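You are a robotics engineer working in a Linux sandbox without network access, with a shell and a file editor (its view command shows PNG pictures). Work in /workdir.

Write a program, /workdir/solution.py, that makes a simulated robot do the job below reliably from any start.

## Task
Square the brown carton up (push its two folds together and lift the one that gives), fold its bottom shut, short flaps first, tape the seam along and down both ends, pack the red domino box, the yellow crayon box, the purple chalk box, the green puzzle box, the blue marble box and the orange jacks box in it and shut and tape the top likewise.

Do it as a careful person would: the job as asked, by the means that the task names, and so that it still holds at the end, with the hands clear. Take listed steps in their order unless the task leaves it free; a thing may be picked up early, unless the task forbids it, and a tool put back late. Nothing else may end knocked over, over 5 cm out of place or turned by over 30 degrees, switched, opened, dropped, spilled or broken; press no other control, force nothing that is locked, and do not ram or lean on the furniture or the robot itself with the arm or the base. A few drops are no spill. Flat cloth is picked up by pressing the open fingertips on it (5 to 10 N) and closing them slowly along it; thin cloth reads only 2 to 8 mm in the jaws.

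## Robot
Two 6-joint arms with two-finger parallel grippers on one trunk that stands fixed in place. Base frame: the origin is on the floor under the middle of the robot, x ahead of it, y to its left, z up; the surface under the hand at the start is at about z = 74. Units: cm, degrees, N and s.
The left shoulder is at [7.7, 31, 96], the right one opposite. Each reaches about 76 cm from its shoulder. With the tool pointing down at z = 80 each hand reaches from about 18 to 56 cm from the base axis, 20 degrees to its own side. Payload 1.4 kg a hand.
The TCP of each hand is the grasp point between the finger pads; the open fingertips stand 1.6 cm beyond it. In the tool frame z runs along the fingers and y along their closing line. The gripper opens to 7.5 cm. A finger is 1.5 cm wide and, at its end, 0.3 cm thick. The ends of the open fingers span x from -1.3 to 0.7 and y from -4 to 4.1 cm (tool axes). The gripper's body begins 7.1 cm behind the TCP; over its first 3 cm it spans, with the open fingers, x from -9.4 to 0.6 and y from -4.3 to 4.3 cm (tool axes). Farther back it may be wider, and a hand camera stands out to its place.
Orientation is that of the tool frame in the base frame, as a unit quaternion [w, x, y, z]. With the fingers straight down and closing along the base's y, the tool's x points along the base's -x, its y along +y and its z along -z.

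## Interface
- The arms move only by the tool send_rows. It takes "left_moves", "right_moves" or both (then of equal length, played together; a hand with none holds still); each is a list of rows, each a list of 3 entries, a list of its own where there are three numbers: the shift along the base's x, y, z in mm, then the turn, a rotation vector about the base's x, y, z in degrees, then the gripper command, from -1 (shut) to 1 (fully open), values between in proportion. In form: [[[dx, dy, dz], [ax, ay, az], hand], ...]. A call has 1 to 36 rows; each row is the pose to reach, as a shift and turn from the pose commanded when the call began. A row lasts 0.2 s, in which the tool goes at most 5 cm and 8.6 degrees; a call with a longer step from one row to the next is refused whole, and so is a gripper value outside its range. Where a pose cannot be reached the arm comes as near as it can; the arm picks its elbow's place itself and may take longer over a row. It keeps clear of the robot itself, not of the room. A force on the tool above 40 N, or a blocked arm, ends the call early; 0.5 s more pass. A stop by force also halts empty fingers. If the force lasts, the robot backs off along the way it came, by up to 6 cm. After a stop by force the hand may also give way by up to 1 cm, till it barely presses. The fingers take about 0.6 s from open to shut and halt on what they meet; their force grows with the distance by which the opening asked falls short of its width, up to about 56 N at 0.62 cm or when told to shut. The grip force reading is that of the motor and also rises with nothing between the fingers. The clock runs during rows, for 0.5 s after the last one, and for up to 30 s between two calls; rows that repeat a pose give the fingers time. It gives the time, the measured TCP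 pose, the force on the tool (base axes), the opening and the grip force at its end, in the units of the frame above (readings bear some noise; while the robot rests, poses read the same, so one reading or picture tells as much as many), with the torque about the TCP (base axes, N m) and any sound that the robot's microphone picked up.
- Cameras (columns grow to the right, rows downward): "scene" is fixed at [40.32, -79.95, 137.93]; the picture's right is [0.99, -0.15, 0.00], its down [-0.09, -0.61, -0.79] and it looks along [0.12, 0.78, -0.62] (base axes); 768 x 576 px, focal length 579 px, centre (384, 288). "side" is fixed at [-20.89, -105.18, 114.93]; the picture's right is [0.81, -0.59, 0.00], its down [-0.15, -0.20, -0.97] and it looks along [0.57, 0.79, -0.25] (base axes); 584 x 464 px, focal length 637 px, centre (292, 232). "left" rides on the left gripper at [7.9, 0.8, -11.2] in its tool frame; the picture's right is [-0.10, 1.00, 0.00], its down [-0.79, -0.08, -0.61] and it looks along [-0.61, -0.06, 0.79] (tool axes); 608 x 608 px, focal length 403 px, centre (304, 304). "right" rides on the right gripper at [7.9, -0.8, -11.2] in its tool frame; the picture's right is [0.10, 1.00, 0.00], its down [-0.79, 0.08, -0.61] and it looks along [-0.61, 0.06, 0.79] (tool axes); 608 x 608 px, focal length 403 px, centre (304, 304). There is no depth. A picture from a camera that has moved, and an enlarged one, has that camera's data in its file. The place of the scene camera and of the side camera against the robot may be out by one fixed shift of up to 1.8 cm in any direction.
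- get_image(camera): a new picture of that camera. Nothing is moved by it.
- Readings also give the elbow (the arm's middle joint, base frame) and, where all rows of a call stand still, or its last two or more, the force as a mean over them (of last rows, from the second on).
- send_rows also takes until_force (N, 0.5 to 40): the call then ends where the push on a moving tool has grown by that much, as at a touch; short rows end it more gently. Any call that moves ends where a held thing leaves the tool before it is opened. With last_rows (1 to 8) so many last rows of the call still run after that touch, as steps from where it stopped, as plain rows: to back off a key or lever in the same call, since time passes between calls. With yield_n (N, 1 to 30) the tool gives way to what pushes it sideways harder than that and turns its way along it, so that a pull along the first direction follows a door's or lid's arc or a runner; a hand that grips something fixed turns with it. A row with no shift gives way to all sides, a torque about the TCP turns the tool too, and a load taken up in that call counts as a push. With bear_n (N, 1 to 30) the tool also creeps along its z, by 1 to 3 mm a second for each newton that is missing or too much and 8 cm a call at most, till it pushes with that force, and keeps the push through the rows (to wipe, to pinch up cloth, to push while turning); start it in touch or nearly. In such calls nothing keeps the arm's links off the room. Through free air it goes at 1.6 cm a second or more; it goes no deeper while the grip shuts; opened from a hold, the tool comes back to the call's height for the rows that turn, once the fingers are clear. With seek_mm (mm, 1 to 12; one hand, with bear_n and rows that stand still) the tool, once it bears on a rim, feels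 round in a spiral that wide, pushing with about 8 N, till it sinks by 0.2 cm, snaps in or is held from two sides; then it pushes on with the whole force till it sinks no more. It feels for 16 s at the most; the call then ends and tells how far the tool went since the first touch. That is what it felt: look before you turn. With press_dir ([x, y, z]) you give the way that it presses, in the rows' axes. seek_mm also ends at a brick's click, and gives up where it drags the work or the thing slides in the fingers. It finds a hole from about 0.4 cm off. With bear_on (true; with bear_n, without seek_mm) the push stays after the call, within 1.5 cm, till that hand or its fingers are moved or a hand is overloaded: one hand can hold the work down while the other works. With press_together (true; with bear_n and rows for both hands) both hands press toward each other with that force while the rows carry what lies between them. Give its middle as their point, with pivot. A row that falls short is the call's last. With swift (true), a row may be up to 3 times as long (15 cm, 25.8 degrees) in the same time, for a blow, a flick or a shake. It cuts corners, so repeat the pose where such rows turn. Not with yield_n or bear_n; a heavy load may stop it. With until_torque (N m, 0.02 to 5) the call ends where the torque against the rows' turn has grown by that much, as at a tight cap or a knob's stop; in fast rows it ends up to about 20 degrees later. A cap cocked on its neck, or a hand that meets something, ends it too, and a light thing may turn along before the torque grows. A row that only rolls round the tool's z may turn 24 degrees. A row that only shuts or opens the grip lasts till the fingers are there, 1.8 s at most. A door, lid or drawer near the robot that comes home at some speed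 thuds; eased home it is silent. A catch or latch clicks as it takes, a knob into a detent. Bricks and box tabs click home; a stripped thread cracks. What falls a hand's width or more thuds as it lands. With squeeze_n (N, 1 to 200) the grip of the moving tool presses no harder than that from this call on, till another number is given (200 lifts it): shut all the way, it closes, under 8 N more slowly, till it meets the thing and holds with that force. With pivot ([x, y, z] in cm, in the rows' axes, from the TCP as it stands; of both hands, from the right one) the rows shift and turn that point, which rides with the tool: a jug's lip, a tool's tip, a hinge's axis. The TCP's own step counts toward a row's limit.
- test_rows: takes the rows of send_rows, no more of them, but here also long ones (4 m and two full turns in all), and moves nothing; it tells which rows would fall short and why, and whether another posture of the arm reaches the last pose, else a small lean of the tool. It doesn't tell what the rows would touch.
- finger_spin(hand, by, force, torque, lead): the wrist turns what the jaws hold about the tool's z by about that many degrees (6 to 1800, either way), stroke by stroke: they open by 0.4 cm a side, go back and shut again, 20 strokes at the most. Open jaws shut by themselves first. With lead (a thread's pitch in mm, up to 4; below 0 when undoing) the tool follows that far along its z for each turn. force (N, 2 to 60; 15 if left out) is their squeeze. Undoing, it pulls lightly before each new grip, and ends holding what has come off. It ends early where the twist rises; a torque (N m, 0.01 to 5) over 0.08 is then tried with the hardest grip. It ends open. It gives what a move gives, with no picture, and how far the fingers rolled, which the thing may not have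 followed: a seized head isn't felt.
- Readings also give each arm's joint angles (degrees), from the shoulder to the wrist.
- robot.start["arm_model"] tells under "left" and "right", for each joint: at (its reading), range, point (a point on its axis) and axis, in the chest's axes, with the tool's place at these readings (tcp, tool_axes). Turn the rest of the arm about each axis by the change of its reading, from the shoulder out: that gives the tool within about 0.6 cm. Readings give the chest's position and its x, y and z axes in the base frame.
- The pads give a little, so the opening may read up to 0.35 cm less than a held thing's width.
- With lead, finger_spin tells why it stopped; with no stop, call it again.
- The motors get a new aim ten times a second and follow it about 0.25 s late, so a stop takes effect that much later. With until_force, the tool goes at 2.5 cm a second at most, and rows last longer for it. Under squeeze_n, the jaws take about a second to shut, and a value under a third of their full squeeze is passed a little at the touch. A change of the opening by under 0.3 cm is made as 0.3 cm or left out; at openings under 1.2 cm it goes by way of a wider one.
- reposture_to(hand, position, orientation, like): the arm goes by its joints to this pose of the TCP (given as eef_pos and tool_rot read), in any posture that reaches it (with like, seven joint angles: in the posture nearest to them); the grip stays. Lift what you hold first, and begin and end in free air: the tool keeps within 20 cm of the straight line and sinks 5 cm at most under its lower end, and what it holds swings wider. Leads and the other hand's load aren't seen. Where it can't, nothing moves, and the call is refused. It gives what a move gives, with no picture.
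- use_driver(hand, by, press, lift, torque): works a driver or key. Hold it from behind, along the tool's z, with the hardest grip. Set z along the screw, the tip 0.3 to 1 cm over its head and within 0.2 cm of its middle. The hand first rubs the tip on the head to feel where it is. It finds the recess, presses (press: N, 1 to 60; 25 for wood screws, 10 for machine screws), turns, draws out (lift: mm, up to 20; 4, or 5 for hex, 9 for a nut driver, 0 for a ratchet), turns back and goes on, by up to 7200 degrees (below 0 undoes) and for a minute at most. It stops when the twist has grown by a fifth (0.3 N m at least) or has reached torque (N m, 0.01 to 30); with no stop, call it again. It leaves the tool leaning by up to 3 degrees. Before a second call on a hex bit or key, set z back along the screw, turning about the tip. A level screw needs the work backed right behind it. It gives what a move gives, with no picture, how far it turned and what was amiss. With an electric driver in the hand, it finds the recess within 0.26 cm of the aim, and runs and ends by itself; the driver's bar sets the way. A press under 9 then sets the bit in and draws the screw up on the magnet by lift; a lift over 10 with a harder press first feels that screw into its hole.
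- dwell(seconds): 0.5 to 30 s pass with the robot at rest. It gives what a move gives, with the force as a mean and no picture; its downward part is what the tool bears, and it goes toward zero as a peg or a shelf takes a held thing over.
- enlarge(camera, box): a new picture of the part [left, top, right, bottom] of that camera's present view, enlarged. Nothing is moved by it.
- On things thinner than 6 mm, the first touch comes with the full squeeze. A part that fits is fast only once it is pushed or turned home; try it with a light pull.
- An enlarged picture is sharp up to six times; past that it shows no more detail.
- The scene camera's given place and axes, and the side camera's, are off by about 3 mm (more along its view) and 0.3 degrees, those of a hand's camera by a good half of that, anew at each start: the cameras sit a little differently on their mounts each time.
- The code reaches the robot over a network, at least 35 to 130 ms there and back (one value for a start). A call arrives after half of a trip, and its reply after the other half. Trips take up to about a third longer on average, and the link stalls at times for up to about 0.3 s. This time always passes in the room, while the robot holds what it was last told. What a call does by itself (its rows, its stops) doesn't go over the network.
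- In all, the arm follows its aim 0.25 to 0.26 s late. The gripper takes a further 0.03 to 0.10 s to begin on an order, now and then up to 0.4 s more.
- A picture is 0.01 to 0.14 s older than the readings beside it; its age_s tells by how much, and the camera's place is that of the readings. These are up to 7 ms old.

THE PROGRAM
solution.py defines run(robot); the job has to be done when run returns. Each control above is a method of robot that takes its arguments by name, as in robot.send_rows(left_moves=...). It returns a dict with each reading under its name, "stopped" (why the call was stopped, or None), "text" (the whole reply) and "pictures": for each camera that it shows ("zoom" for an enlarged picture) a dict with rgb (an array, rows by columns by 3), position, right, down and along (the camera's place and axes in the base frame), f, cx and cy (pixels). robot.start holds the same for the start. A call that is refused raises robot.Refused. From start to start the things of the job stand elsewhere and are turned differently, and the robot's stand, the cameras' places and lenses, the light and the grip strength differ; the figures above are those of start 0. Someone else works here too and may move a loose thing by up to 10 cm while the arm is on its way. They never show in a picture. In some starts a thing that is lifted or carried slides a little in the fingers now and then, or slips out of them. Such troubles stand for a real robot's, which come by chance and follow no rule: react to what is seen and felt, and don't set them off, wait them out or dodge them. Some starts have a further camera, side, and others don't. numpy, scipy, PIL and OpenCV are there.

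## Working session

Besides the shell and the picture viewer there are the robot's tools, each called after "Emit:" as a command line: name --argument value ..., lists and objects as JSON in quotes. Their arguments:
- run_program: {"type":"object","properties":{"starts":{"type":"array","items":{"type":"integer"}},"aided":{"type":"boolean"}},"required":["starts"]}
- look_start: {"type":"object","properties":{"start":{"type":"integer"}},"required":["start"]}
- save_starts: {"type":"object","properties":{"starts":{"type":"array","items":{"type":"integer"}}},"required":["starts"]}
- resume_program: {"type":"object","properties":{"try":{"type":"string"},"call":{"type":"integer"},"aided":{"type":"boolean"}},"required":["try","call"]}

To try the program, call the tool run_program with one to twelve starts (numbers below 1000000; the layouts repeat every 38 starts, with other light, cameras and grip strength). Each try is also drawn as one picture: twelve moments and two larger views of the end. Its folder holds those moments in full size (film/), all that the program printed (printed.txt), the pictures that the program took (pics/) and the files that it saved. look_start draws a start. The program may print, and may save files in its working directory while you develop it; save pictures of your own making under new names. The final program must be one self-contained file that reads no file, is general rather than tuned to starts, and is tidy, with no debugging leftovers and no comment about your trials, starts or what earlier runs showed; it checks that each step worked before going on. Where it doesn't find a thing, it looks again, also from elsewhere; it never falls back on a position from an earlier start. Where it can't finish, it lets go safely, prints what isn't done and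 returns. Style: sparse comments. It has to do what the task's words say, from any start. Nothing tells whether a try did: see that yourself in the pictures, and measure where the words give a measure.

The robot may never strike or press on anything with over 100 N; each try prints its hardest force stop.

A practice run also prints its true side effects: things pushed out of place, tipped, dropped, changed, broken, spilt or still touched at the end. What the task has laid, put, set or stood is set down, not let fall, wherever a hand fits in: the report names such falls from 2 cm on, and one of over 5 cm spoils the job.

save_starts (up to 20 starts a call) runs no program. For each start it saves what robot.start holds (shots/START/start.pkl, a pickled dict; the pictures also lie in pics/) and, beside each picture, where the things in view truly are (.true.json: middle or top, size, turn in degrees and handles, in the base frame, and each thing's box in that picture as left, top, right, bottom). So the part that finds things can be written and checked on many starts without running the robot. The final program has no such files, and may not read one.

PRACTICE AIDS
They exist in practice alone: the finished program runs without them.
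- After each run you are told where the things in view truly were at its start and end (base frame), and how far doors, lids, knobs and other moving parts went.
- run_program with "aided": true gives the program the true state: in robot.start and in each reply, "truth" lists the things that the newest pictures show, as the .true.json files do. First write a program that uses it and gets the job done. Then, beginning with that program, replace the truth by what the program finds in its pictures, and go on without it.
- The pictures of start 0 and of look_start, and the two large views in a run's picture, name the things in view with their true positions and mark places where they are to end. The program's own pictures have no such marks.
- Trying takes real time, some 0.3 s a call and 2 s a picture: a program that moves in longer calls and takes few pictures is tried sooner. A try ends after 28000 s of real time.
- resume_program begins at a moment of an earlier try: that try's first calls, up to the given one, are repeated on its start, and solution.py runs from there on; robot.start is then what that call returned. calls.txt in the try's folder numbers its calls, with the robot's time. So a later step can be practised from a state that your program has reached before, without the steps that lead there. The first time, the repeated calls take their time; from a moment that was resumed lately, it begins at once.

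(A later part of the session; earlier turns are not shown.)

View /workdir/pics/a.png

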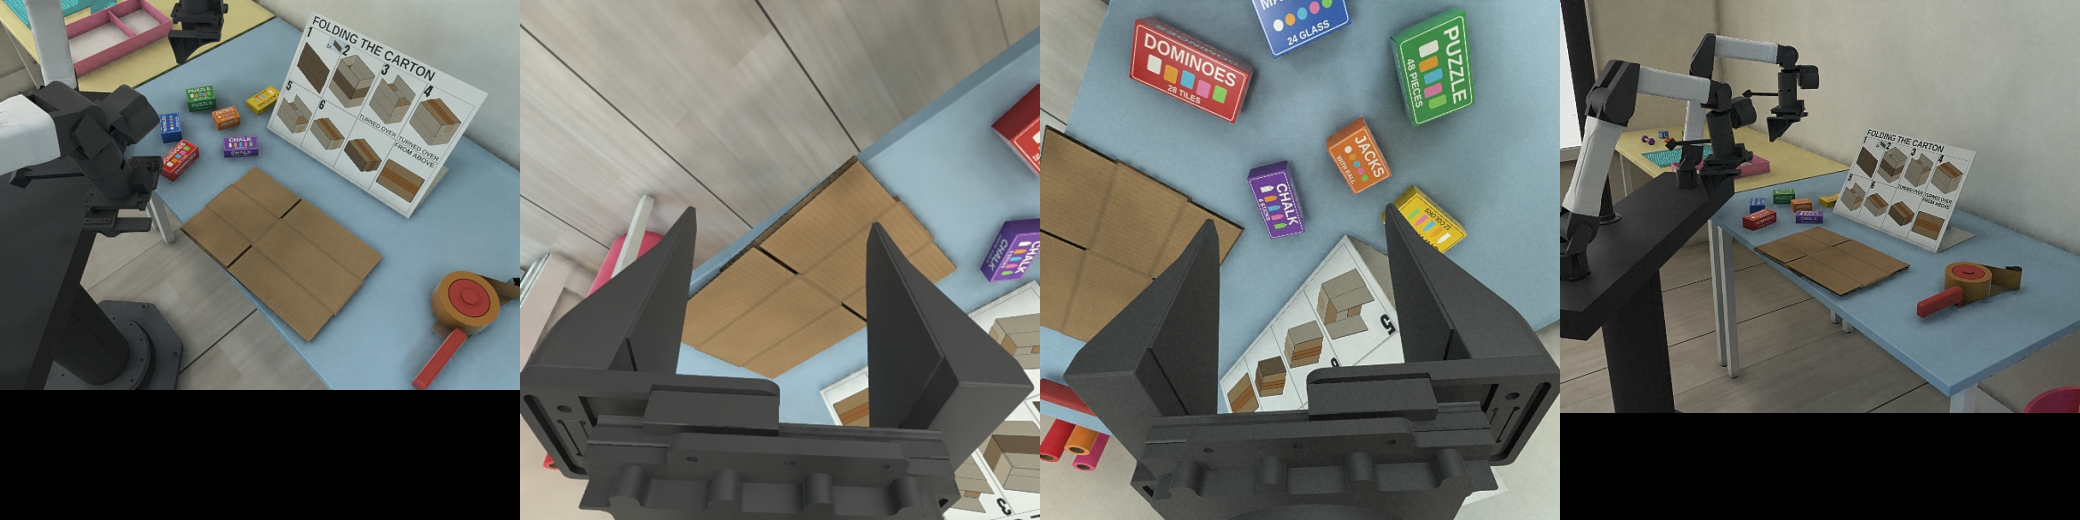

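```bash
cd /workdir; ls; wc -l src2/* src/* exp/sq.py exp/gun.py exp/devlib.py dev/*; cat src2/a_kin.py
```

```text
__pycache__
dev
exp
l.sh
mk.sh
pics
runs
shots
solution.py
src
src2
start0
v.sh
  191 src2/a_kin.py
  231 src2/b_see.py
   45 src2/c_things.py
  269 src2/d_bot.py
  165 src/a_kin.py
  167 src/b_bot.py
  113 exp/sq.py
   66 exp/gun.py
  147 exp/devlib.py
   28 dev/L.py
   36 dev/V.py
   31 dev/clear.py
   36 dev/dry.py
   16 dev/kin0.py
   32 dev/layouts.py
   13 dev/mont.py
   99 dev/old_bot.py
   18 dev/over.py
   24 dev/topview.py
 1727 total
import numpy as np
import cv2
from scipy import ndimage
from scipy.optimize import least_squares, minimize
from scipy.spatial.transform import Rotation

# ---------------------------------------------------------------- geometry

X, Y, Z = np.eye(3)
TABLE = 74.0
HANDS = ("left", "right")
DOWN = np.diag([-1.0, 1.0, -1.0])
Q_LOW = np.array([-148.0, -88, 2, -88, 2, -118])
Q_HIGH = np.array([173.0, 118, 175, 88, 178, 118])
UPPER, FORE, FORE_BEND, WRIST = 26.4, 25.224, 13.76, 7.4
TCP_FROM_WRIST = np.array([4.4, 0, 16.63])
STIFFNESS = np.array([80.0, 80, 80, 10, 10, 10])  # N m/rad
STICTION = np.array([0.3, 1.2, 0.7, 0.9, 1.1, 1.0])  # degrees
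FINGERTIP = np.array([0, 0, 1.6])


class Failure(Exception):
    pass


def vec(*a):
    return np.array(a, float)


def unit(v):
    return np.asarray(v, float) / (np.linalg.norm(v) + 1e-12)


def sind(a):
    return np.sin(np.radians(a))


def cosd(a):
    return np.cos(np.radians(a))


def atand(y, x):
    return np.degrees(np.arctan2(y, x))


def wrap(a, period=360.0):
    return (a + period / 2) % period - period / 2


def rot(axis, deg):
    return cv2.Rodrigues(unit(axis) * np.radians(deg))[0]


def from_rotvec(deg):
    return cv2.Rodrigues(np.radians(np.asarray(deg, float)))[0]


def to_rotvec(R):
    return np.degrees(Rotation.from_matrix(R).as_rotvec())


def pose(p=(0, 0, 0), R=np.eye(3)):
    T = np.eye(4)
    T[:3, :3], T[:3, 3] = R, p
    return T


def inv(T):
    return pose(-T[:3, :3].T @ T[:3, 3], T[:3, :3].T)


def apply(T, pts):
    return np.asarray(pts, float) @ T[:3, :3].T + T[:3, 3]


def shifted(T, d):
    return pose(T[:3, 3] + d, T[:3, :3])


def turned(T, R, about):
    return pose(about + R @ (T[:3, 3] - about), R @ T[:3, :3])


def blend(A, B, t):
    turn = to_rotvec(B[:3, :3] @ A[:3, :3].T)
    return pose(A[:3, 3] + t * (B[:3, 3] - A[:3, 3]), from_rotvec(turn * t) @ A[:3, :3])


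def gap(A, B):
    return np.linalg.norm(A[:3, 3] - B[:3, 3]), np.linalg.norm(to_rotvec(B[:3, :3] @ A[:3, :3].T))


def aim(z, x):
    """Tool axes with the fingers along z and the camera's side as near to x as can be."""
    z = unit(z)
    y = unit(np.cross(z, x))
    return np.column_stack([np.cross(y, z), y, z])


def placed(x, y, yaw, z=TABLE):
    return pose((x, y, z), rot(Z, yaw))


def yaw_of(T):
    return atand(T[1, 0], T[0, 0])


def nudged(T, x):
    """The pose after a shift (cm) and a turn (degrees) in its own axes."""
    return T @ pose(x[:3], from_rotvec(x[3:6]))


def leaning(toward, deg):
    """The direction that points down, tilted by deg toward a level direction."""
    return -Z * cosd(deg) + np.asarray(toward, float) * sind(deg)


def reaching(p, R, point=FINGERTIP):
    """The pose with the axes R that puts a point of the tool at p."""
    return pose(np.asarray(p, float) - R @ point, R)


class Linkage:
    """An arm's kinematics, with the errors of its joints' zeros and of its place."""

    def __init__(self, hand):
        self.side = 1.0 if hand == "left" else -1.0
        self.offset, self.shift = np.zeros(6), np.zeros(3)

    @property
    def base(self):
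        return vec(6, 30 * self.side, 96) + self.shift

    def chain(self, q):
        """Shoulder, elbow, wrist pitch joint, wrist centre and the tool's pose."""
        s, q = self.side, q + self.offset
        yaw = rot(Z, -s * q[0])
        shoulder = self.base + 2 * yaw[:, 0]
        elbow = shoulder + UPPER * yaw @ vec(sind(q[1]), 0, cosd(q[1]))
        a = q[1] + q[2] - FORE_BEND
        pitch = elbow + FORE * yaw @ vec(sind(a), 0, cosd(a))
        Rp = yaw @ rot(Y, q[1] + q[2] + q[3] - 180)
        wrist = pitch - WRIST * Rp[:, 2]
        R = Rp @ rot(X, s * (q[4] - 90)) @ rot(Z, s * q[5]) @ DOWN
        return shoulder, elbow, pitch, wrist, pose(wrist + R @ TCP_FROM_WRIST, R)

    def fk(self, q):
        return self.chain(q)[4]

    def ik(self, T):
        """Joint angles, and their margin in degrees to the nearest limit (negative: out of reach)."""
        s = self.side
        w = T[:3, 3] - T[:3, :3] @ TCP_FROM_WRIST - self.base
        yaw = atand(w[1], w[0])
        M = rot(Z, -yaw) @ T[:3, :3] @ DOWN
        roll = -np.degrees(np.arcsin(np.clip(M[1, 2], -1, 1)))
        pitch, spin = atand(M[0, 2], M[2, 2]), atand(M[1, 0], M[1, 1])
        r, h = np.hypot(w[0], w[1]) - 2 + WRIST * sind(pitch), w[2] + WRIST * cosd(pitch)
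        d = np.hypot(r, h)
        bend = np.degrees(np.arccos(np.clip((d * d - UPPER ** 2 - FORE ** 2) / (2 * UPPER * FORE), -1, 1)))
        q2 = atand(r, h) - atand(FORE * sind(bend), UPPER + FORE * cosd(bend))
        q3 = bend + FORE_BEND
        q = vec(-s * yaw, q2, q3, pitch + 180 - q2 - q3, 90 + s * roll, s * spin) - self.offset
        return q, min((q - Q_LOW).min(), (Q_HIGH - q).min(), 6 * (UPPER + FORE - 0.4 - d))

    def margin(self, *poses):
        return min(self.ik(T)[1] for T in poses)

    def give(self, q, force, point):
        """The degrees by which the joints give while they exert this force at a point of the tool."""
        s = self.side
        shoulder, elbow, pitch, wrist, T = self.chain(q)
        across = rot(Z, -s * q[0])[:, 1]
        axes = [-s * Z, across, across, across, s * np.cross(across, unit(pitch - wrist)), -s * T[:3, 2]]
        places = [self.base, shoulder, elbow, pitch, wrist, wrist]
        torque = np.einsum("ij,ij->i", axes, np.cross(apply(T, point) - places, force)) / 100
        return np.degrees(torque / STIFFNESS)

    def eased(self, T, point=FINGERTIP, margin=3.0):
        """The pose, pitched about a point of the tool by as little as its reach asks for."""
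        p = apply(T, point)
        across = np.cross(Z, apply(T, -TCP_FROM_WRIST) - self.base)
        best = None
        for deg in sorted(np.arange(-30, 61.0), key=abs):
            U = turned(T, rot(across, -deg), p)
            m = self.margin(U)
            if m >= margin:
                return U
            if best is None or m > best[0] + 0.2:
                best = m, U
        return best[1]
```

```bash
cd /workdir; cat src2/b_see.py src2/c_things.py
```

```text
# ---------------------------------------------------------------- models and pictures

# hue and its half range in degrees, least and most saturation
COLOURS = {"card": (36, 13, 0.24, 0.64), "table": (200, 16, 0.08, 0.42), "red": (-1, 12, 0.48, 1.1),
           "yellow": (50, 10, 0.56, 1.1), "purple": (272, 26, 0.36, 1.1), "green": (132, 32, 0.4, 1.1),
           "blue": (220, 15, 0.5, 1.1), "orange": (22, 9, 0.58, 1.1), "tape": (32, 9, 0.52, 1.1)}


class Prism:
    """An upright convex prism in the frame T."""

    def __init__(self, outline, low, high, colour, T=np.eye(4)):
        flat, n = np.asarray(outline, float), len(outline)
        side = np.roll(flat, -1, 0) - flat
        normals = np.vstack([np.column_stack([side[:, 1], -side[:, 0], np.zeros(n)]), -Z, Z])
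        self.normals = normals / np.linalg.norm(normals, axis=1, keepdims=True) @ T[:3, :3].T
        self.corners = apply(T, np.vstack([np.column_stack([flat, np.full(n, z)]) for z in (low, high)]))
        self.limits = (self.corners @ self.normals.T).max(0)
        self.colour = colour
        self.edges = [e for i in range(n) for e in
                      ((i, (i + 1) % n, i, n), (n + i, n + (i + 1) % n, i, n + 1), (i, n + i, i, (i - 1) % n))]

    def outside(self, pts):
        return (pts @ self.normals.T - self.limits).max(-1)

    def hides(self, pts, eye):
        room, rate = self.limits - 0.02 - pts @ self.normals.T, (eye - pts) @ self.normals.T
        t = room / np.where(np.abs(rate) < 1e-9, 1e-9, rate)
        return np.where(rate < 0, t, 0).max(1, initial=0) < np.where(rate >= 0, t, 1).min(1, initial=1)


def block(xs, ys, zs, colour, T=np.eye(4)):
    (a, b), (c, d) = sorted(xs), sorted(ys)
    return Prism([(a, c), (b, c), (b, d), (a, d)], *sorted(zs), colour, T)


def disc(centre, radius, zs, colour):
    return Prism([(centre[0] + radius * cosd(a), centre[1] + radius * sind(a)) for a in range(0, 360, 15)],
                 *zs, colour)


class Shape:
    """A thing made of prisms, with points strewn along its edges."""

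    def __init__(self, parts, spacing):
        self.parts, rows, colours = parts, [], []
        for part in parts:
            for i, j, f, g in part.edges:
                a, b = part.corners[i], part.corners[j]
                n = int(np.linalg.norm(b - a) / spacing + 0.5)
                rows += [(a + (b - a) * (k + 0.5) / n, unit(b - a), part.normals[f], part.normals[g])
                         for k in range(n)]
                colours += [part.colour] * n
        rows = np.array(rows)
        p, n1, n2 = rows[:, 0], rows[:, 2], rows[:, 3]
        buried = [np.min([part.outside(p + 0.07 * d) for part in parts], 0) < 0 for d in (n1 - n2, n2 - n1)]
        keep = ~(buried[0] | buried[1])
        self.rows, self.colours = rows[keep], np.array(colours)[keep]
        self.corners = np.vstack([part.corners for part in parts])

    def hides(self, pts, eye):
        return np.any([part.hides(pts, eye) for part in self.parts], 0)

    def seen_from(self, eye):
        """The edge points in sight, the way across each edge, whether it is on the outline, and its colour."""
        p, along, n1, n2 = self.rows.transpose(1, 0, 2)
        a, b = ((eye - p) * n1).sum(1) > 0, ((eye - p) * n2).sum(1) > 0
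        across = np.cross(along, eye - p)
        across /= np.linalg.norm(across, axis=1, keepdims=True) + 1e-9
        across *= np.sign((across * (n1 + n2)).sum(1))[:, None]
        keep = np.where((n1 * n2).sum(1) > 0.9, a ^ b, a | b)
        keep[keep] = ~self.hides(p[keep], eye)
        p, along, across = p[keep], along[keep], across[keep]
        return p, along, across, ~self.hides(p + 0.12 * across, eye), self.colours[keep]

    def clearance(self, pts):
        return np.min([part.outside(pts) for part in self.parts], 0)


class View:
    """A picture, the pose of its camera, and which of its pixels show nothing of the robot."""

    def __init__(self, picture, T):
        self.T, self.f, self.centre = T, picture["f"], vec(picture["cx"], picture["cy"])
        self.rgb = cv2.GaussianBlur(np.asarray(picture["rgb"], np.float32) / 255, (0, 0), 0.7)
        self.lab = cv2.cvtColor(self.rgb, cv2.COLOR_RGB2Lab)
        self.hsv = cv2.cvtColor(self.rgb, cv2.COLOR_RGB2HSV)
        self.free = np.ones(self.rgb.shape[:2], np.float32)
        self.maps = {}

    def project(self, pts, T=None):
        d = apply(inv(self.T if T is None else T), pts)
        return self.centre + self.f * d[..., :2] / np.maximum(d[..., 2:], 0.5)

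    def on_level(self, pixels, z):
        d = (np.asarray(pixels, float) - self.centre) / self.f
        d = np.concatenate([d, np.ones(d.shape[:-1] + (1,))], -1) @ self.T[:3, :3].T
        return self.T[:3, 3] + d * (z - self.T[2, 3]) / np.minimum(d[..., 2:], -1e-3)

    def cover(self, pts, radius):
        """Marks what a convex body hides: the hull of balls about these points."""
        pts = pts[apply(inv(self.T), pts)[:, 2] > 1.0]
        if len(pts):
            ring = radius * np.array([(cosd(a), sind(a), 0) for a in range(0, 360, 45)]) @ self.T[:3, :3].T
            pixels = self.project(pts[:, None] + ring).reshape(-1, 2)
            cv2.fillConvexPoly(self.free, cv2.convexHull(np.clip(pixels, -2e4, 2e4).astype(np.int32)), 0)

    def likeness(self, colour):
        if colour not in self.maps:
            h, s, v = cv2.split(self.hsv)
            if colour == "black":
                like = (0.22 - v) / 0.08
            else:
                hue, spread, low, high = COLOURS[colour]
                like = np.minimum.reduce([(spread - np.abs(wrap(h - hue))) / 5, (s - low) / 0.08, (high - s) / 0.08,
                                          (v - 0.08) / 0.06])
            self.maps[colour] = np.clip(like + 0.5, 0, 1).astype(np.float32)
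        return self.maps[colour]

    def sample(self, image, pixels):
        uv = np.clip(pixels - 0.5, -9, 9999).astype(np.float32).reshape(-1, pixels.shape[-2], 2)
        out = np.concatenate([cv2.remap(image, part, None, cv2.INTER_LINEAR)
                              for part in np.array_split(uv, len(uv) // 30000 + 1)])
        return out.reshape(pixels.shape[:-1] + image.shape[2:])

    def agreement(self, shape, T, shifts, blur):
        """For each shift of the shape: how well its edges, taken that coarsely, match, and what share shows."""
        p, _, across, outline, colours = shape.seen_from(apply(inv(T), self.T[:3, 3]))
        inner, outer = (self.project(apply(T, p + s * blur * across) + shifts[:, None]) for s in (-1, 1))
        free = self.sample(self.free, inner) * self.sample(self.free, outer)
        step = ((self.sample(self.lab, inner) - self.sample(self.lab, outer)) ** 2).sum(-1)
        score = 0.6 * (step / (step + 50) - 0.5)
        for colour in set(colours[outline]):
            k, like = outline & (colours == colour), self.likeness(colour)
            within = self.sample(like, inner[:, k])
            score[:, k] += within * (1 - self.sample(like, outer[:, k])) + 0.5 * within - 0.6
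        return (score * free).sum(1) / len(p), free.mean(1)

    def edges(self, shape, T, reach):
        """Pairs the shape's edge points with the picture's edges, up to reach (cm) away from them."""
        p, along, across, outline, colours = shape.seen_from(apply(inv(T), self.T[:3, 3]))
        at = self.project(apply(T, p))
        way = self.project(apply(T, p + 0.1 * along)) - at
        way /= np.linalg.norm(way, axis=1, keepdims=True) + 1e-9
        normal = way[:, ::-1] * (1, -1)
        normal *= np.sign(((self.project(apply(T, p + 0.1 * across)) - at) * normal).sum(1))[:, None]
        span = np.maximum(2.0, reach * self.f / np.linalg.norm(apply(T, p) - self.T[:3, 3], axis=1))[:, None]
        half = int(min(span.max(), 40)) + 2
        t = np.arange(-half, half + 1.0)
        line = at[:, None] + t[:, None] * normal[:, None]
        profile = sum(self.sample(self.lab, line + k * way[:, None]) for k in (-2, 0, 2)) / 3
        slope = np.linalg.norm(np.gradient(profile, axis=1), axis=2)
        peak = (slope > np.roll(slope, 1, 1)) & (slope >= np.roll(slope, -1, 1)) & (np.abs(t) <= span)
        merit = np.where(peak, slope / (slope + 3) * np.exp(-1.5 * (t / span) ** 2), 0)
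        for colour in set(colours[outline]):
            k = outline & (colours == colour)
            own = self.sample(self.likeness(colour), line[k]) * profile[k, :, 0]
            merit[k] *= np.where(np.roll(own, 2, 1) > np.roll(own, -2, 1) + 1, 1, 0.25)
        i, k = np.arange(len(p)), np.clip(merit.argmax(1), 1, 2 * half - 1)
        a, b, c = slope[i, k - 1], slope[i, k], slope[i, k + 1]
        found = at + (t[k] + np.clip((a - c) / (2 * (a - 2 * b + c) - 1e-9), -0.5, 0.5))[:, None] * normal
        clear = (self.sample(self.free, at) > 0.99) & (self.sample(self.free, found) > 0.99)
        good = clear & (merit[i, k] > 0) & (b > 1.0)
        return p[good], found[good], normal[good], int(clear.sum())


def robust_fit(residuals, x, scale, prior=None):
    """Gauss-Newton steps that give little heed to far outliers."""
    for _ in range(4):
        r = residuals(x)
        J = np.column_stack([(residuals(x + d) - r) / 1e-3 for d in 1e-3 * np.eye(len(x))])
        w = 1 / (1 + (r / scale) ** 2) ** 2
        H, g = J.T @ (J * w[:, None]) + 1e-3 * np.eye(len(x)), J.T @ (w * r)
        if prior is not None:
            H, g = H + np.diag(prior ** -2.0), g + x * prior ** -2.0
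        x = x - np.linalg.solve(H, g)
    return x, H


def slid(T, x):
    """The pose after a slide over the table: along x, along y, and a turn about its own origin."""
    return pose(T[:3, 3] + (x[0], x[1], 0), rot(Z, x[2]) @ T[:3, :3])


class Sighting:
    """A pose of a shape, with the number of its edge points in sight, the share that fits and its doubt in cm."""

    def __init__(self, views, shape, T, reaches=(0.8, 0.5, 0.3, 0.2), move=slid, doubt=(3.0, 3.0, 30.0)):
        x = np.zeros(len(doubt))
        for reach in reaches:
            pairs = [(v, *v.edges(shape, move(T, x), reach)) for v in views]
            scales = [np.linalg.norm(v.T[:3, 3] - T[:3, 3]) / v.f for v in views]

            def misses(x):
                U = move(T, x)
                return np.concatenate([((v.project(apply(U, p)) - at) * n).sum(1) * scale
                                       for (v, p, at, n, _), scale in zip(pairs, scales)])

            x, H = robust_fit(misses, x, reach / 2, np.array(doubt) * 8)
        self.shape, self.T, self.count = shape, move(T, x), sum(pair[4] for pair in pairs)
        self.share = (np.abs(misses(x)) < 0.2).sum() / max(self.count, 1)
        self.doubt = 0.4 * np.sqrt(np.diag(np.linalg.inv(H))[:2].sum())
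        scores = np.array([v.agreement(shape, self.T, np.zeros((1, 3)), 0.35) for v in views])[..., 0]
        self.score = scores[:, 0].sum() / max(scores[:, 1].sum(), 0.3)


def locate(views, shape, guess, reach, turn):
    """Looks for the shape on the table, up to reach (cm) and turn (degrees) from the guess."""
    radius = np.linalg.norm(shape.corners[:, :2], axis=1).max()
    step, poses = float(np.clip(reach / 3, 0.5, min(2.0, radius / 4))), [guess]
    while True:
        pace = np.degrees(1.3 * step / radius)
        grid = step * np.arange(-int(reach / step + 0.5), int(reach / step + 0.5) + 1)
        shifts = np.array([(x, y, 0) for x in grid for y in grid])
        ranked = []
        for T in poses:
            for yaw in pace * np.arange(-int(turn / pace + 0.5), int(turn / pace + 0.5) + 1):
                U = slid(T, (0, 0, yaw))
                score = sum(v.agreement(shape, U, shifts, 0.8 * step)[0] for v in views)
                ranked.append((score.max(), shifted(U, shifts[score.argmax()])))
        ranked.sort(key=lambda r: -r[0])
        poses = []
        for score, T in ranked:
            apart = all(gap(T, U)[0] > 1.5 * step or gap(T, U)[1] > 2.5 * pace for U in poses)
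            if apart and len(poses) < 3 and score >= ranked[0][0] - 0.3 * abs(ranked[0][0]):
                poses.append(T)
        if step <= 0.7:
            return max((Sighting(views, shape, T) for T in poses), key=lambda s: s.score + s.share)
        step, reach, turn = step / 2, step, pace


# ---------------------------------------------------------------- the things

LONG, WIDE, BOARD, FLAP, HINGE = 11.0, 7.5, 0.35, 7.62, 4.57


def panels(wall, bottom, top, frame):
    """The carton's boards. In the frame, at its middle, x runs along the long walls and y to its top."""
    lean, parts = WIDE * vec(cosd(wall), 0, sind(wall)), []
    folds = [-LONG * X - lean, LONG * X - lean, LONG * X + lean, -LONG * X + lean]
    for i in range(4):
        a, b = folds[i], folds[(i + 1) % 4]
        half, hinge = np.linalg.norm(b - a) / 2, HINGE - BOARD * (i % 2)
        T = frame @ pose((a + b) / 2, np.column_stack([unit(b - a), Y, np.cross(unit(b - a), Y)]))
        parts.append(block((-half, half), (-hinge, hinge), (-BOARD, 0), "card", T))
        for end, flaps in ((-1, bottom), (1, top)):
            F = T @ pose((0, end * hinge, -BOARD / 2), rot(X, end * flaps[i]))
            parts.append(block((0.25 - half, half - 0.25), (0, end * FLAP), (-BOARD / 2, BOARD / 2), "card", F))
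    return parts


OPEN, SHUT = (0, 0, 0, 0), (90, 90, 90, 90)


def carton(roll, wall=90, bottom=OPEN, top=OPEN):
    """The carton on the table, rolled about its length: 0 on a long wall, -90 bottom up, 90 upright."""
    frame = pose(R=rot(X, roll))
    low = min(part.corners[:, 2].min() for part in panels(wall, bottom, top, frame))
    shape = Shape(panels(wall, bottom, top, shifted(frame, -low * Z)), 1.0)
    shape.middle = -low
    return shape


TOYS = {"red": (10, 4.8, 3.4), "yellow": (9.2, 5.2, 2.2), "purple": (8.5, 4.5, 2.6),
        "green": (7.5, 5.5, 3.6), "blue": (7, 5, 3.6), "orange": (6.2, 4.4, 3.0)}


def toy(colour, size):
    return Shape([block((-size[0] / 2, size[0] / 2), (-size[1] / 2, size[1] / 2), (0, size[2]), colour)], 0.6)


ROLLER = vec(15.0, -5.8, 2.9)
GUN = Shape([disc((4.1, 0.3), 5.5, (0.5, 5.3), "tape"), disc((4.1, 0.3), 3.8, (5.2, 5.4), "red"),
             block((-15.5, -2.5), (-3.4, -0.6), (0.6, 3.6), "red"), disc(ROLLER, 1.1, (0.4, 5.4), "black")], 0.7)
```

```bash
cd /workdir; cat src2/d_bot.py
```

```text
# ---------------------------------------------------------------- motion

FINGER = np.array([(0.7, 0, 1.6), (-1.3, 0, 1.6), (0.7, 0.3, 1.6), (-1.3, 0.3, 1.6), (0.7, 0, -0.5), (-3.2, 0, -0.5),
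                   (-1, 1.0, -0.5), (0.7, 0, -3), (-5.6, 0, -3), (-1.5, 2.0, -3), (0.7, 0, -6.5), (-8.8, 0, -6.5),
                   (-0.5, 3.3, -6.5), (-4, 3.5, -6.5)])
PALM = np.array([(x, y, z) for x in (-9.4, -4.4, 0.6) for y in (-4.5, 0, 4.5) for z in (-7.1, -11)])
LENS, SIGHT = vec(7.9, 0, -11.2), unit(vec(-0.61, 0, 0.79))
TRUNK = np.array([(0, y, z, 11) for y in (-12, 0, 12) for z in (85, 100, 115)], float)


class Arm(Linkage):
    """What one arm is meant to do, and the command that makes its soft joints do it."""

    def __init__(self, hand):
        super().__init__(hand)
        self.name, self.nominal, self.mount = hand, Linkage(hand), np.zeros(6)
        self.goal = self.sent = self.turning = None
        self.opening, self.push, self.way, self.trim = 7.5, np.zeros(3), np.zeros(6), np.zeros(6)
        self.carry()

    def carry(self, points=np.zeros((0, 3)), weight=0.0, tip=FINGERTIP):
        """What the hand holds: its corners and the point that counts, in the tool's frame, and its weight."""
        self.load, self.weight, self.tip = points, weight, tip

    def command(self, T, push):
        q = self.ik(T)[0]
        moved = np.abs(q - self.turning) > 0.15
        self.way = np.where(moved, np.sign(q - self.turning), self.way)
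        self.turning = np.where(moved, q, self.turning)
        lead = self.give(q, push, self.tip)
        if self.weight:
            lead += self.give(q, Z * self.weight, self.load.mean(0))
        q = np.clip(q + lead + self.trim + self.way * STICTION, Q_LOW, Q_HIGH)
        q[2] = max(q[2], FORE_BEND + 6)
        return self.nominal.fk(q)

    def pieces(self, q, opening):
        """The arm as convex pieces, each of points and a radius."""
        shoulder, elbow, pitch, wrist, T = self.chain(q)
        fingers = [(apply(T, (FINGER + (0, opening / 2, 0)) * (1, s, 1)), 0.0) for s in (-1, 1)]
        links = ((apply(T, (-4.4, 0, -12)), wrist, 3.8, 2), (wrist, pitch, 4.6, 3), (pitch, elbow, 3.8, 6),
                 (elbow, shoulder, 4.3, 6), (apply(T, LENS), apply(T, (1, 0, -13)), 1.6, 3))
        return fingers + [(apply(T, PALM), 0.0)] + [(np.linspace(a, b, n), r) for a, b, r, n in links]

    def balls(self, q, opening=None):
        pieces = self.pieces(q, self.opening if opening is None else opening) + [(apply(self.fk(q), self.load), 0.0)]
        return np.vstack([np.column_stack([pts, np.full(len(pts), r)]) for pts, r in pieces])


def distance(balls, others):
    return (np.linalg.norm(balls[:, None, :3] - others[:, :3], axis=2) - balls[:, 3:] - others[:, 3]).min()


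class Bot:
    """Moves the hands through poses given in the base frame, and takes pictures."""

    def __init__(self, robot):
        self.robot, self.last, self.heard = robot, robot.start, []
        self.arm = {h: Arm(h) for h in HANDS}
        self.scene, self.scene_error = robot.start["pictures"]["scene"], np.zeros(6)
        self.obstacles = {}
        for h, arm in self.arm.items():
            arm.opening, arm.turning = self.width(h), self.joints(h)
            arm.sent, arm.goal = self.reported(h), self.read(h)

    def reported(self, hand):
        w, x, y, z = self.last[hand + "_tool_rot"]
        return pose(self.last[hand + "_eef_pos"], Rotation.from_quat([x, y, z, w]).as_matrix())

    def joints(self, hand):
        return self.arm[hand].nominal.ik(self.reported(hand))[0]

    def read(self, hand):
        return self.arm[hand].fk(self.joints(hand))

    def goal(self, hand):
        return self.arm[hand].goal

    def width(self, hand):
        return float(self.last[hand + "_gripper_width"])

    def tip(self, hand):
        return apply(self.read(hand), self.arm[hand].tip)

    def miss(self, hand):
        return self.tip(hand) - apply(self.goal(hand), self.arm[hand].tip)

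    def send(self, rows, opening=None, **options):
        """Sends commands as they are, splitting long steps. Returns the reason if they were cut short."""
        rows = {h: [self.arm[h].sent] + r for h, r in rows.items()}
        fine = {h: [] for h in rows}
        for i in range(1, len(next(iter(rows.values())))):
            steps = np.array([gap(r[i - 1], r[i]) for r in rows.values()]) / (4.9, 8.4)
            n = max(1, int(np.ceil(steps.max())))
            for h, r in rows.items():
                fine[h] += [blend(r[i - 1], r[i], (k + 1) / n) for k in range(n)]
        count, grips = len(next(iter(fine.values()))), {}
        for h in fine:
            arm = self.arm[h]
            old, arm.opening = arm.opening, (opening or {}).get(h, arm.opening)
            grips[h] = np.clip(2 * np.linspace(old, arm.opening, count + 1)[1:] / 7.5 - 1, -1, 1)
        for first in range(0, count, 36):
            moves = {}
            for h, r in fine.items():
                arm = self.arm[h]
                moves[h + "_moves"] = [[(10 * (T[:3, 3] - arm.sent[:3, 3])).tolist(),
                                        to_rotvec(T[:3, :3] @ arm.sent[:3, :3].T).tolist(), float(grip)]
                                       for T, grip in zip(r[first:first + 36], grips[h][first:])]
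                arm.sent = r[first:first + 36][-1]
            self.last = self.robot.send_rows(**moves, **options)
            self.heard += [line for line in self.last["text"].splitlines() if line.startswith("heard")]
            why = self.last["stopped"] or "; ".join(str(v) for k, v in self.last.items() if "out of reach" in k)
            if why:
                for h in fine:
                    arm = self.arm[h]
                    arm.sent, arm.goal, arm.push, arm.trim = self.reported(h), self.read(h), np.zeros(3), np.zeros(6)
                return why
        return None

    def play(self, poses, push=None, **options):
        """One row for each pose; a hand's push changes evenly to the new one on the way."""
        poses = {**{h: [self.goal(h)] for h in push or {}}, **poses}
        count, rows = max(len(p) for p in poses.values()), {}
        for h, path in poses.items():
            arm = self.arm[h]
            old, new = arm.push, np.asarray((push or {}).get(h, arm.push), float)
            rows[h] = [arm.command(path[min(i, len(path) - 1)], old + (new - old) * (i + 1) / count)
                       for i in range(count)]
            arm.goal, arm.push = path[-1], new
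        why = self.send(rows, **options)
        if why:
            raise Failure(why)

    def move(self, step=2.5, turn=6.0, rows=1, **ways):
        """Straight lines through each hand's waypoints; the hands pass their waypoints together."""
        options = {k: ways.pop(k) for k in list(ways) if k not in HANDS}
        ways = {h: [self.goal(h)] + (w if isinstance(w, list) else [w]) for h, w in ways.items()}
        poses = {h: [] for h in ways}
        for i in range(1, max(len(w) for w in ways.values())):
            ends = {h: (w[min(i - 1, len(w) - 1)], w[min(i, len(w) - 1)]) for h, w in ways.items()}
            n = max(max(gap(*e)[0] / step, gap(*e)[1] / turn) for e in ends.values())
            n = max(rows, int(np.ceil(n - 1e-6)))
            for h, e in ends.items():
                poses[h] += [self.arm[h].eased(blend(*e, (k + 1) / n), self.arm[h].tip) for k in range(n)]
        self.play(poses, **options)

    def press(self, rows=4, **forces):
        self.play({h: [self.goal(h)] * rows for h in forces}, forces)

    def settle(self, *hands, within=0.2, tries=3):
        """In free air: trims the commands until the tips are where they are meant to be."""
        for _ in range(tries):
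            off = [h for h in hands if np.linalg.norm(self.miss(h)) > within]
            if not off:
                break
            for h in off:
                arm = self.arm[h]
                error = arm.ik(arm.goal)[0] - self.joints(h)
                error[np.abs(error) < 0.2 * STICTION + 0.05] = 0
                reverse = error * arm.way < 0
                arm.trim = np.clip(arm.trim + np.where(reverse, 0.3, 0.9) * error, -2.5, 2.5)
                arm.way = np.where(error != 0, np.sign(error), arm.way)
            self.play({h: [self.goal(h)] * 2 for h in off})

    def jaws(self, rows=4, squeeze=None, **widths):
        """Sets the openings, in cm."""
        for h, w in widths.items():
            self.arm[h].opening = w
        options = {} if squeeze is None else {"squeeze_n": squeeze}
        self.send({h: [self.arm[h].sent] * rows for h in widths}, **options)

    def room(self, hand, q, opening=None, but=()):
        """How far the arm, at these joint angles, keeps from the table, the things, the trunk and the other arm."""
        other = self.arm[HANDS[hand == "left"]]
        balls = self.arm[hand].balls(q, opening)
        outer = balls[np.linalg.norm(balls[:, :3] - self.arm[hand].base, axis=1) > 20]
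        gaps = [distance(balls, other.balls(other.ik(other.goal)[0])) - 1.5, distance(outer, TRUNK)]
        gaps += [(shape.clearance(apply(inv(T), balls[:, :3])) - balls[:, 3]).min()
                 for name, (shape, T) in self.obstacles.items() if name not in but]
        return min(gaps + ([] if "table" in but else [(balls[:, 2] - balls[:, 3]).min() - TABLE]))

    def route(self, hand, stations, step):
        arm, path = self.arm[hand], [stations[0]]
        for a, b in zip(stations, stations[1:]):
            probe = [arm.fk(a + (b - a) * t) for t in np.linspace(0, 1, 5)]
            n = 4 * max(max(gap(A, B)[0] / step, gap(A, B)[1] / (2 * step)) for A, B in zip(probe, probe[1:]))
            path += list(np.linspace(a, b, int(np.ceil(n)) + 1)[1:])
        return path

    def travel(self, hand, goal, step=3.5):
        """Goes by the joints, over or round whatever is in the way."""
        arm = self.arm[hand]
        ends = [self.goal(hand), arm.eased(goal, arm.tip)]
        if arm.margin(ends[1]) < -1:
            raise Failure(f"the {hand} hand cannot reach {goal[:3, 3].round()}")
        qs = [arm.ik(T)[0] for T in ends]
        tight = [min(self.room(hand, q), 2.5) - 0.3 for q in qs]

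        def aside(T, up, back):
            U = shifted(T, up * Z + back * unit((arm.base - T[:3, 3]) * (1, 1, 0)))
            return arm.ik(arm.eased(U, arm.tip))[0]

        def slack(path, floor):
            least = np.inf
            for i, q in enumerate(path):
                wanted = min(2.5, tight[0] + 0.5 * i, tight[1] + 0.5 * (len(path) - 1 - i))
                least = min(least, self.room(hand, q) - wanted)
                if least < floor:
                    break
            return least

        detours = [(0, 0), (5, 0), (10, 0), (16, 2), (3, 9), (11, 10), (20, 10), (8, 18)]
        best = (-np.inf, None)
        for first, second in sorted(((a, b) for a in detours for b in detours), key=lambda p: np.sum(p)):
            vias = [aside(T, *d) for T, d in zip(ends, (first, second)) if any(d)]
            if all((q > Q_LOW).all() and (q < Q_HIGH).all() for q in vias):
                path = self.route(hand, [qs[0], *vias, qs[1]], step)
                best = max(best, (slack(path, best[0]), path), key=lambda b: b[0])
                if best[0] >= 0:
                    break
        if best[0] < -2:
            raise Failure(f"the {hand} hand finds no free way to {goal[:3, 3].round()}")
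        arm.trim = np.zeros(6)
        self.play({hand: [arm.fk(q) for q in best[1][1:]] + [ends[1]] * 2})

    def picture(self, camera, around=None, radius=0.0):
        """A new picture; of the scene camera, enlarged about a point."""
        if around is None or camera != "scene":
            self.last = self.robot.get_image(camera=camera)
            return self.last["pictures"][camera]
        whole = View(self.scene, camera_pose(self.scene))
        height, width = whole.free.shape
        half = np.array([4 / 3, 1]) * whole.f * radius / np.linalg.norm(around - whole.T[:3, 3])
        half *= min(1.0, width / 2 / half[0], height / 2 / half[1])
        middle = np.clip(whole.project(around), half, (width, height) - half)
        self.last = self.robot.enlarge(camera=camera, box=[int(c) for c in (*(middle - half), *(middle + half))])
        return self.last["pictures"]["zoom"]

    def lens(self, view):
        """The true pose of a view's camera, as far as the errors of the robot are known."""
        if view.camera not in HANDS:
            return nudged(view.given, self.scene_error)
        arm = self.arm[view.camera]
        return nudged(arm.fk(view.joints) @ inv(arm.nominal.fk(view.joints)) @ view.given, arm.mount)

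    def view(self, camera, around=None, radius=0.0, picture=None):
        picture = picture or self.picture(camera, around, radius)
        view = View(picture, camera_pose(picture))
        view.camera, view.given = camera, view.T
        view.joints = self.joints(camera) if camera in HANDS else None
        view.T = self.lens(view)
        for h, arm in self.arm.items():
            pieces = arm.pieces(self.joints(h), self.width(h))
            for pts, radius in pieces[:3] if h == camera else pieces:
                view.cover(pts, 1.25 * radius + (0.6 if h == camera else 1.2))
        return view


def camera_pose(picture):
    left, _, right = np.linalg.svd(np.column_stack([picture[k] for k in ("right", "down", "along")]).astype(float))
    return pose(picture["position"], left @ right)


def watching(target, eye, side):
    """The tool's pose with its camera at the eye and the target in the free upper half of the picture."""
    sight = rot(Y, 14) @ SIGHT
    return reaching(eye, aim(np.asarray(target) - eye, side) @ aim(sight, X).T, LENS)
```

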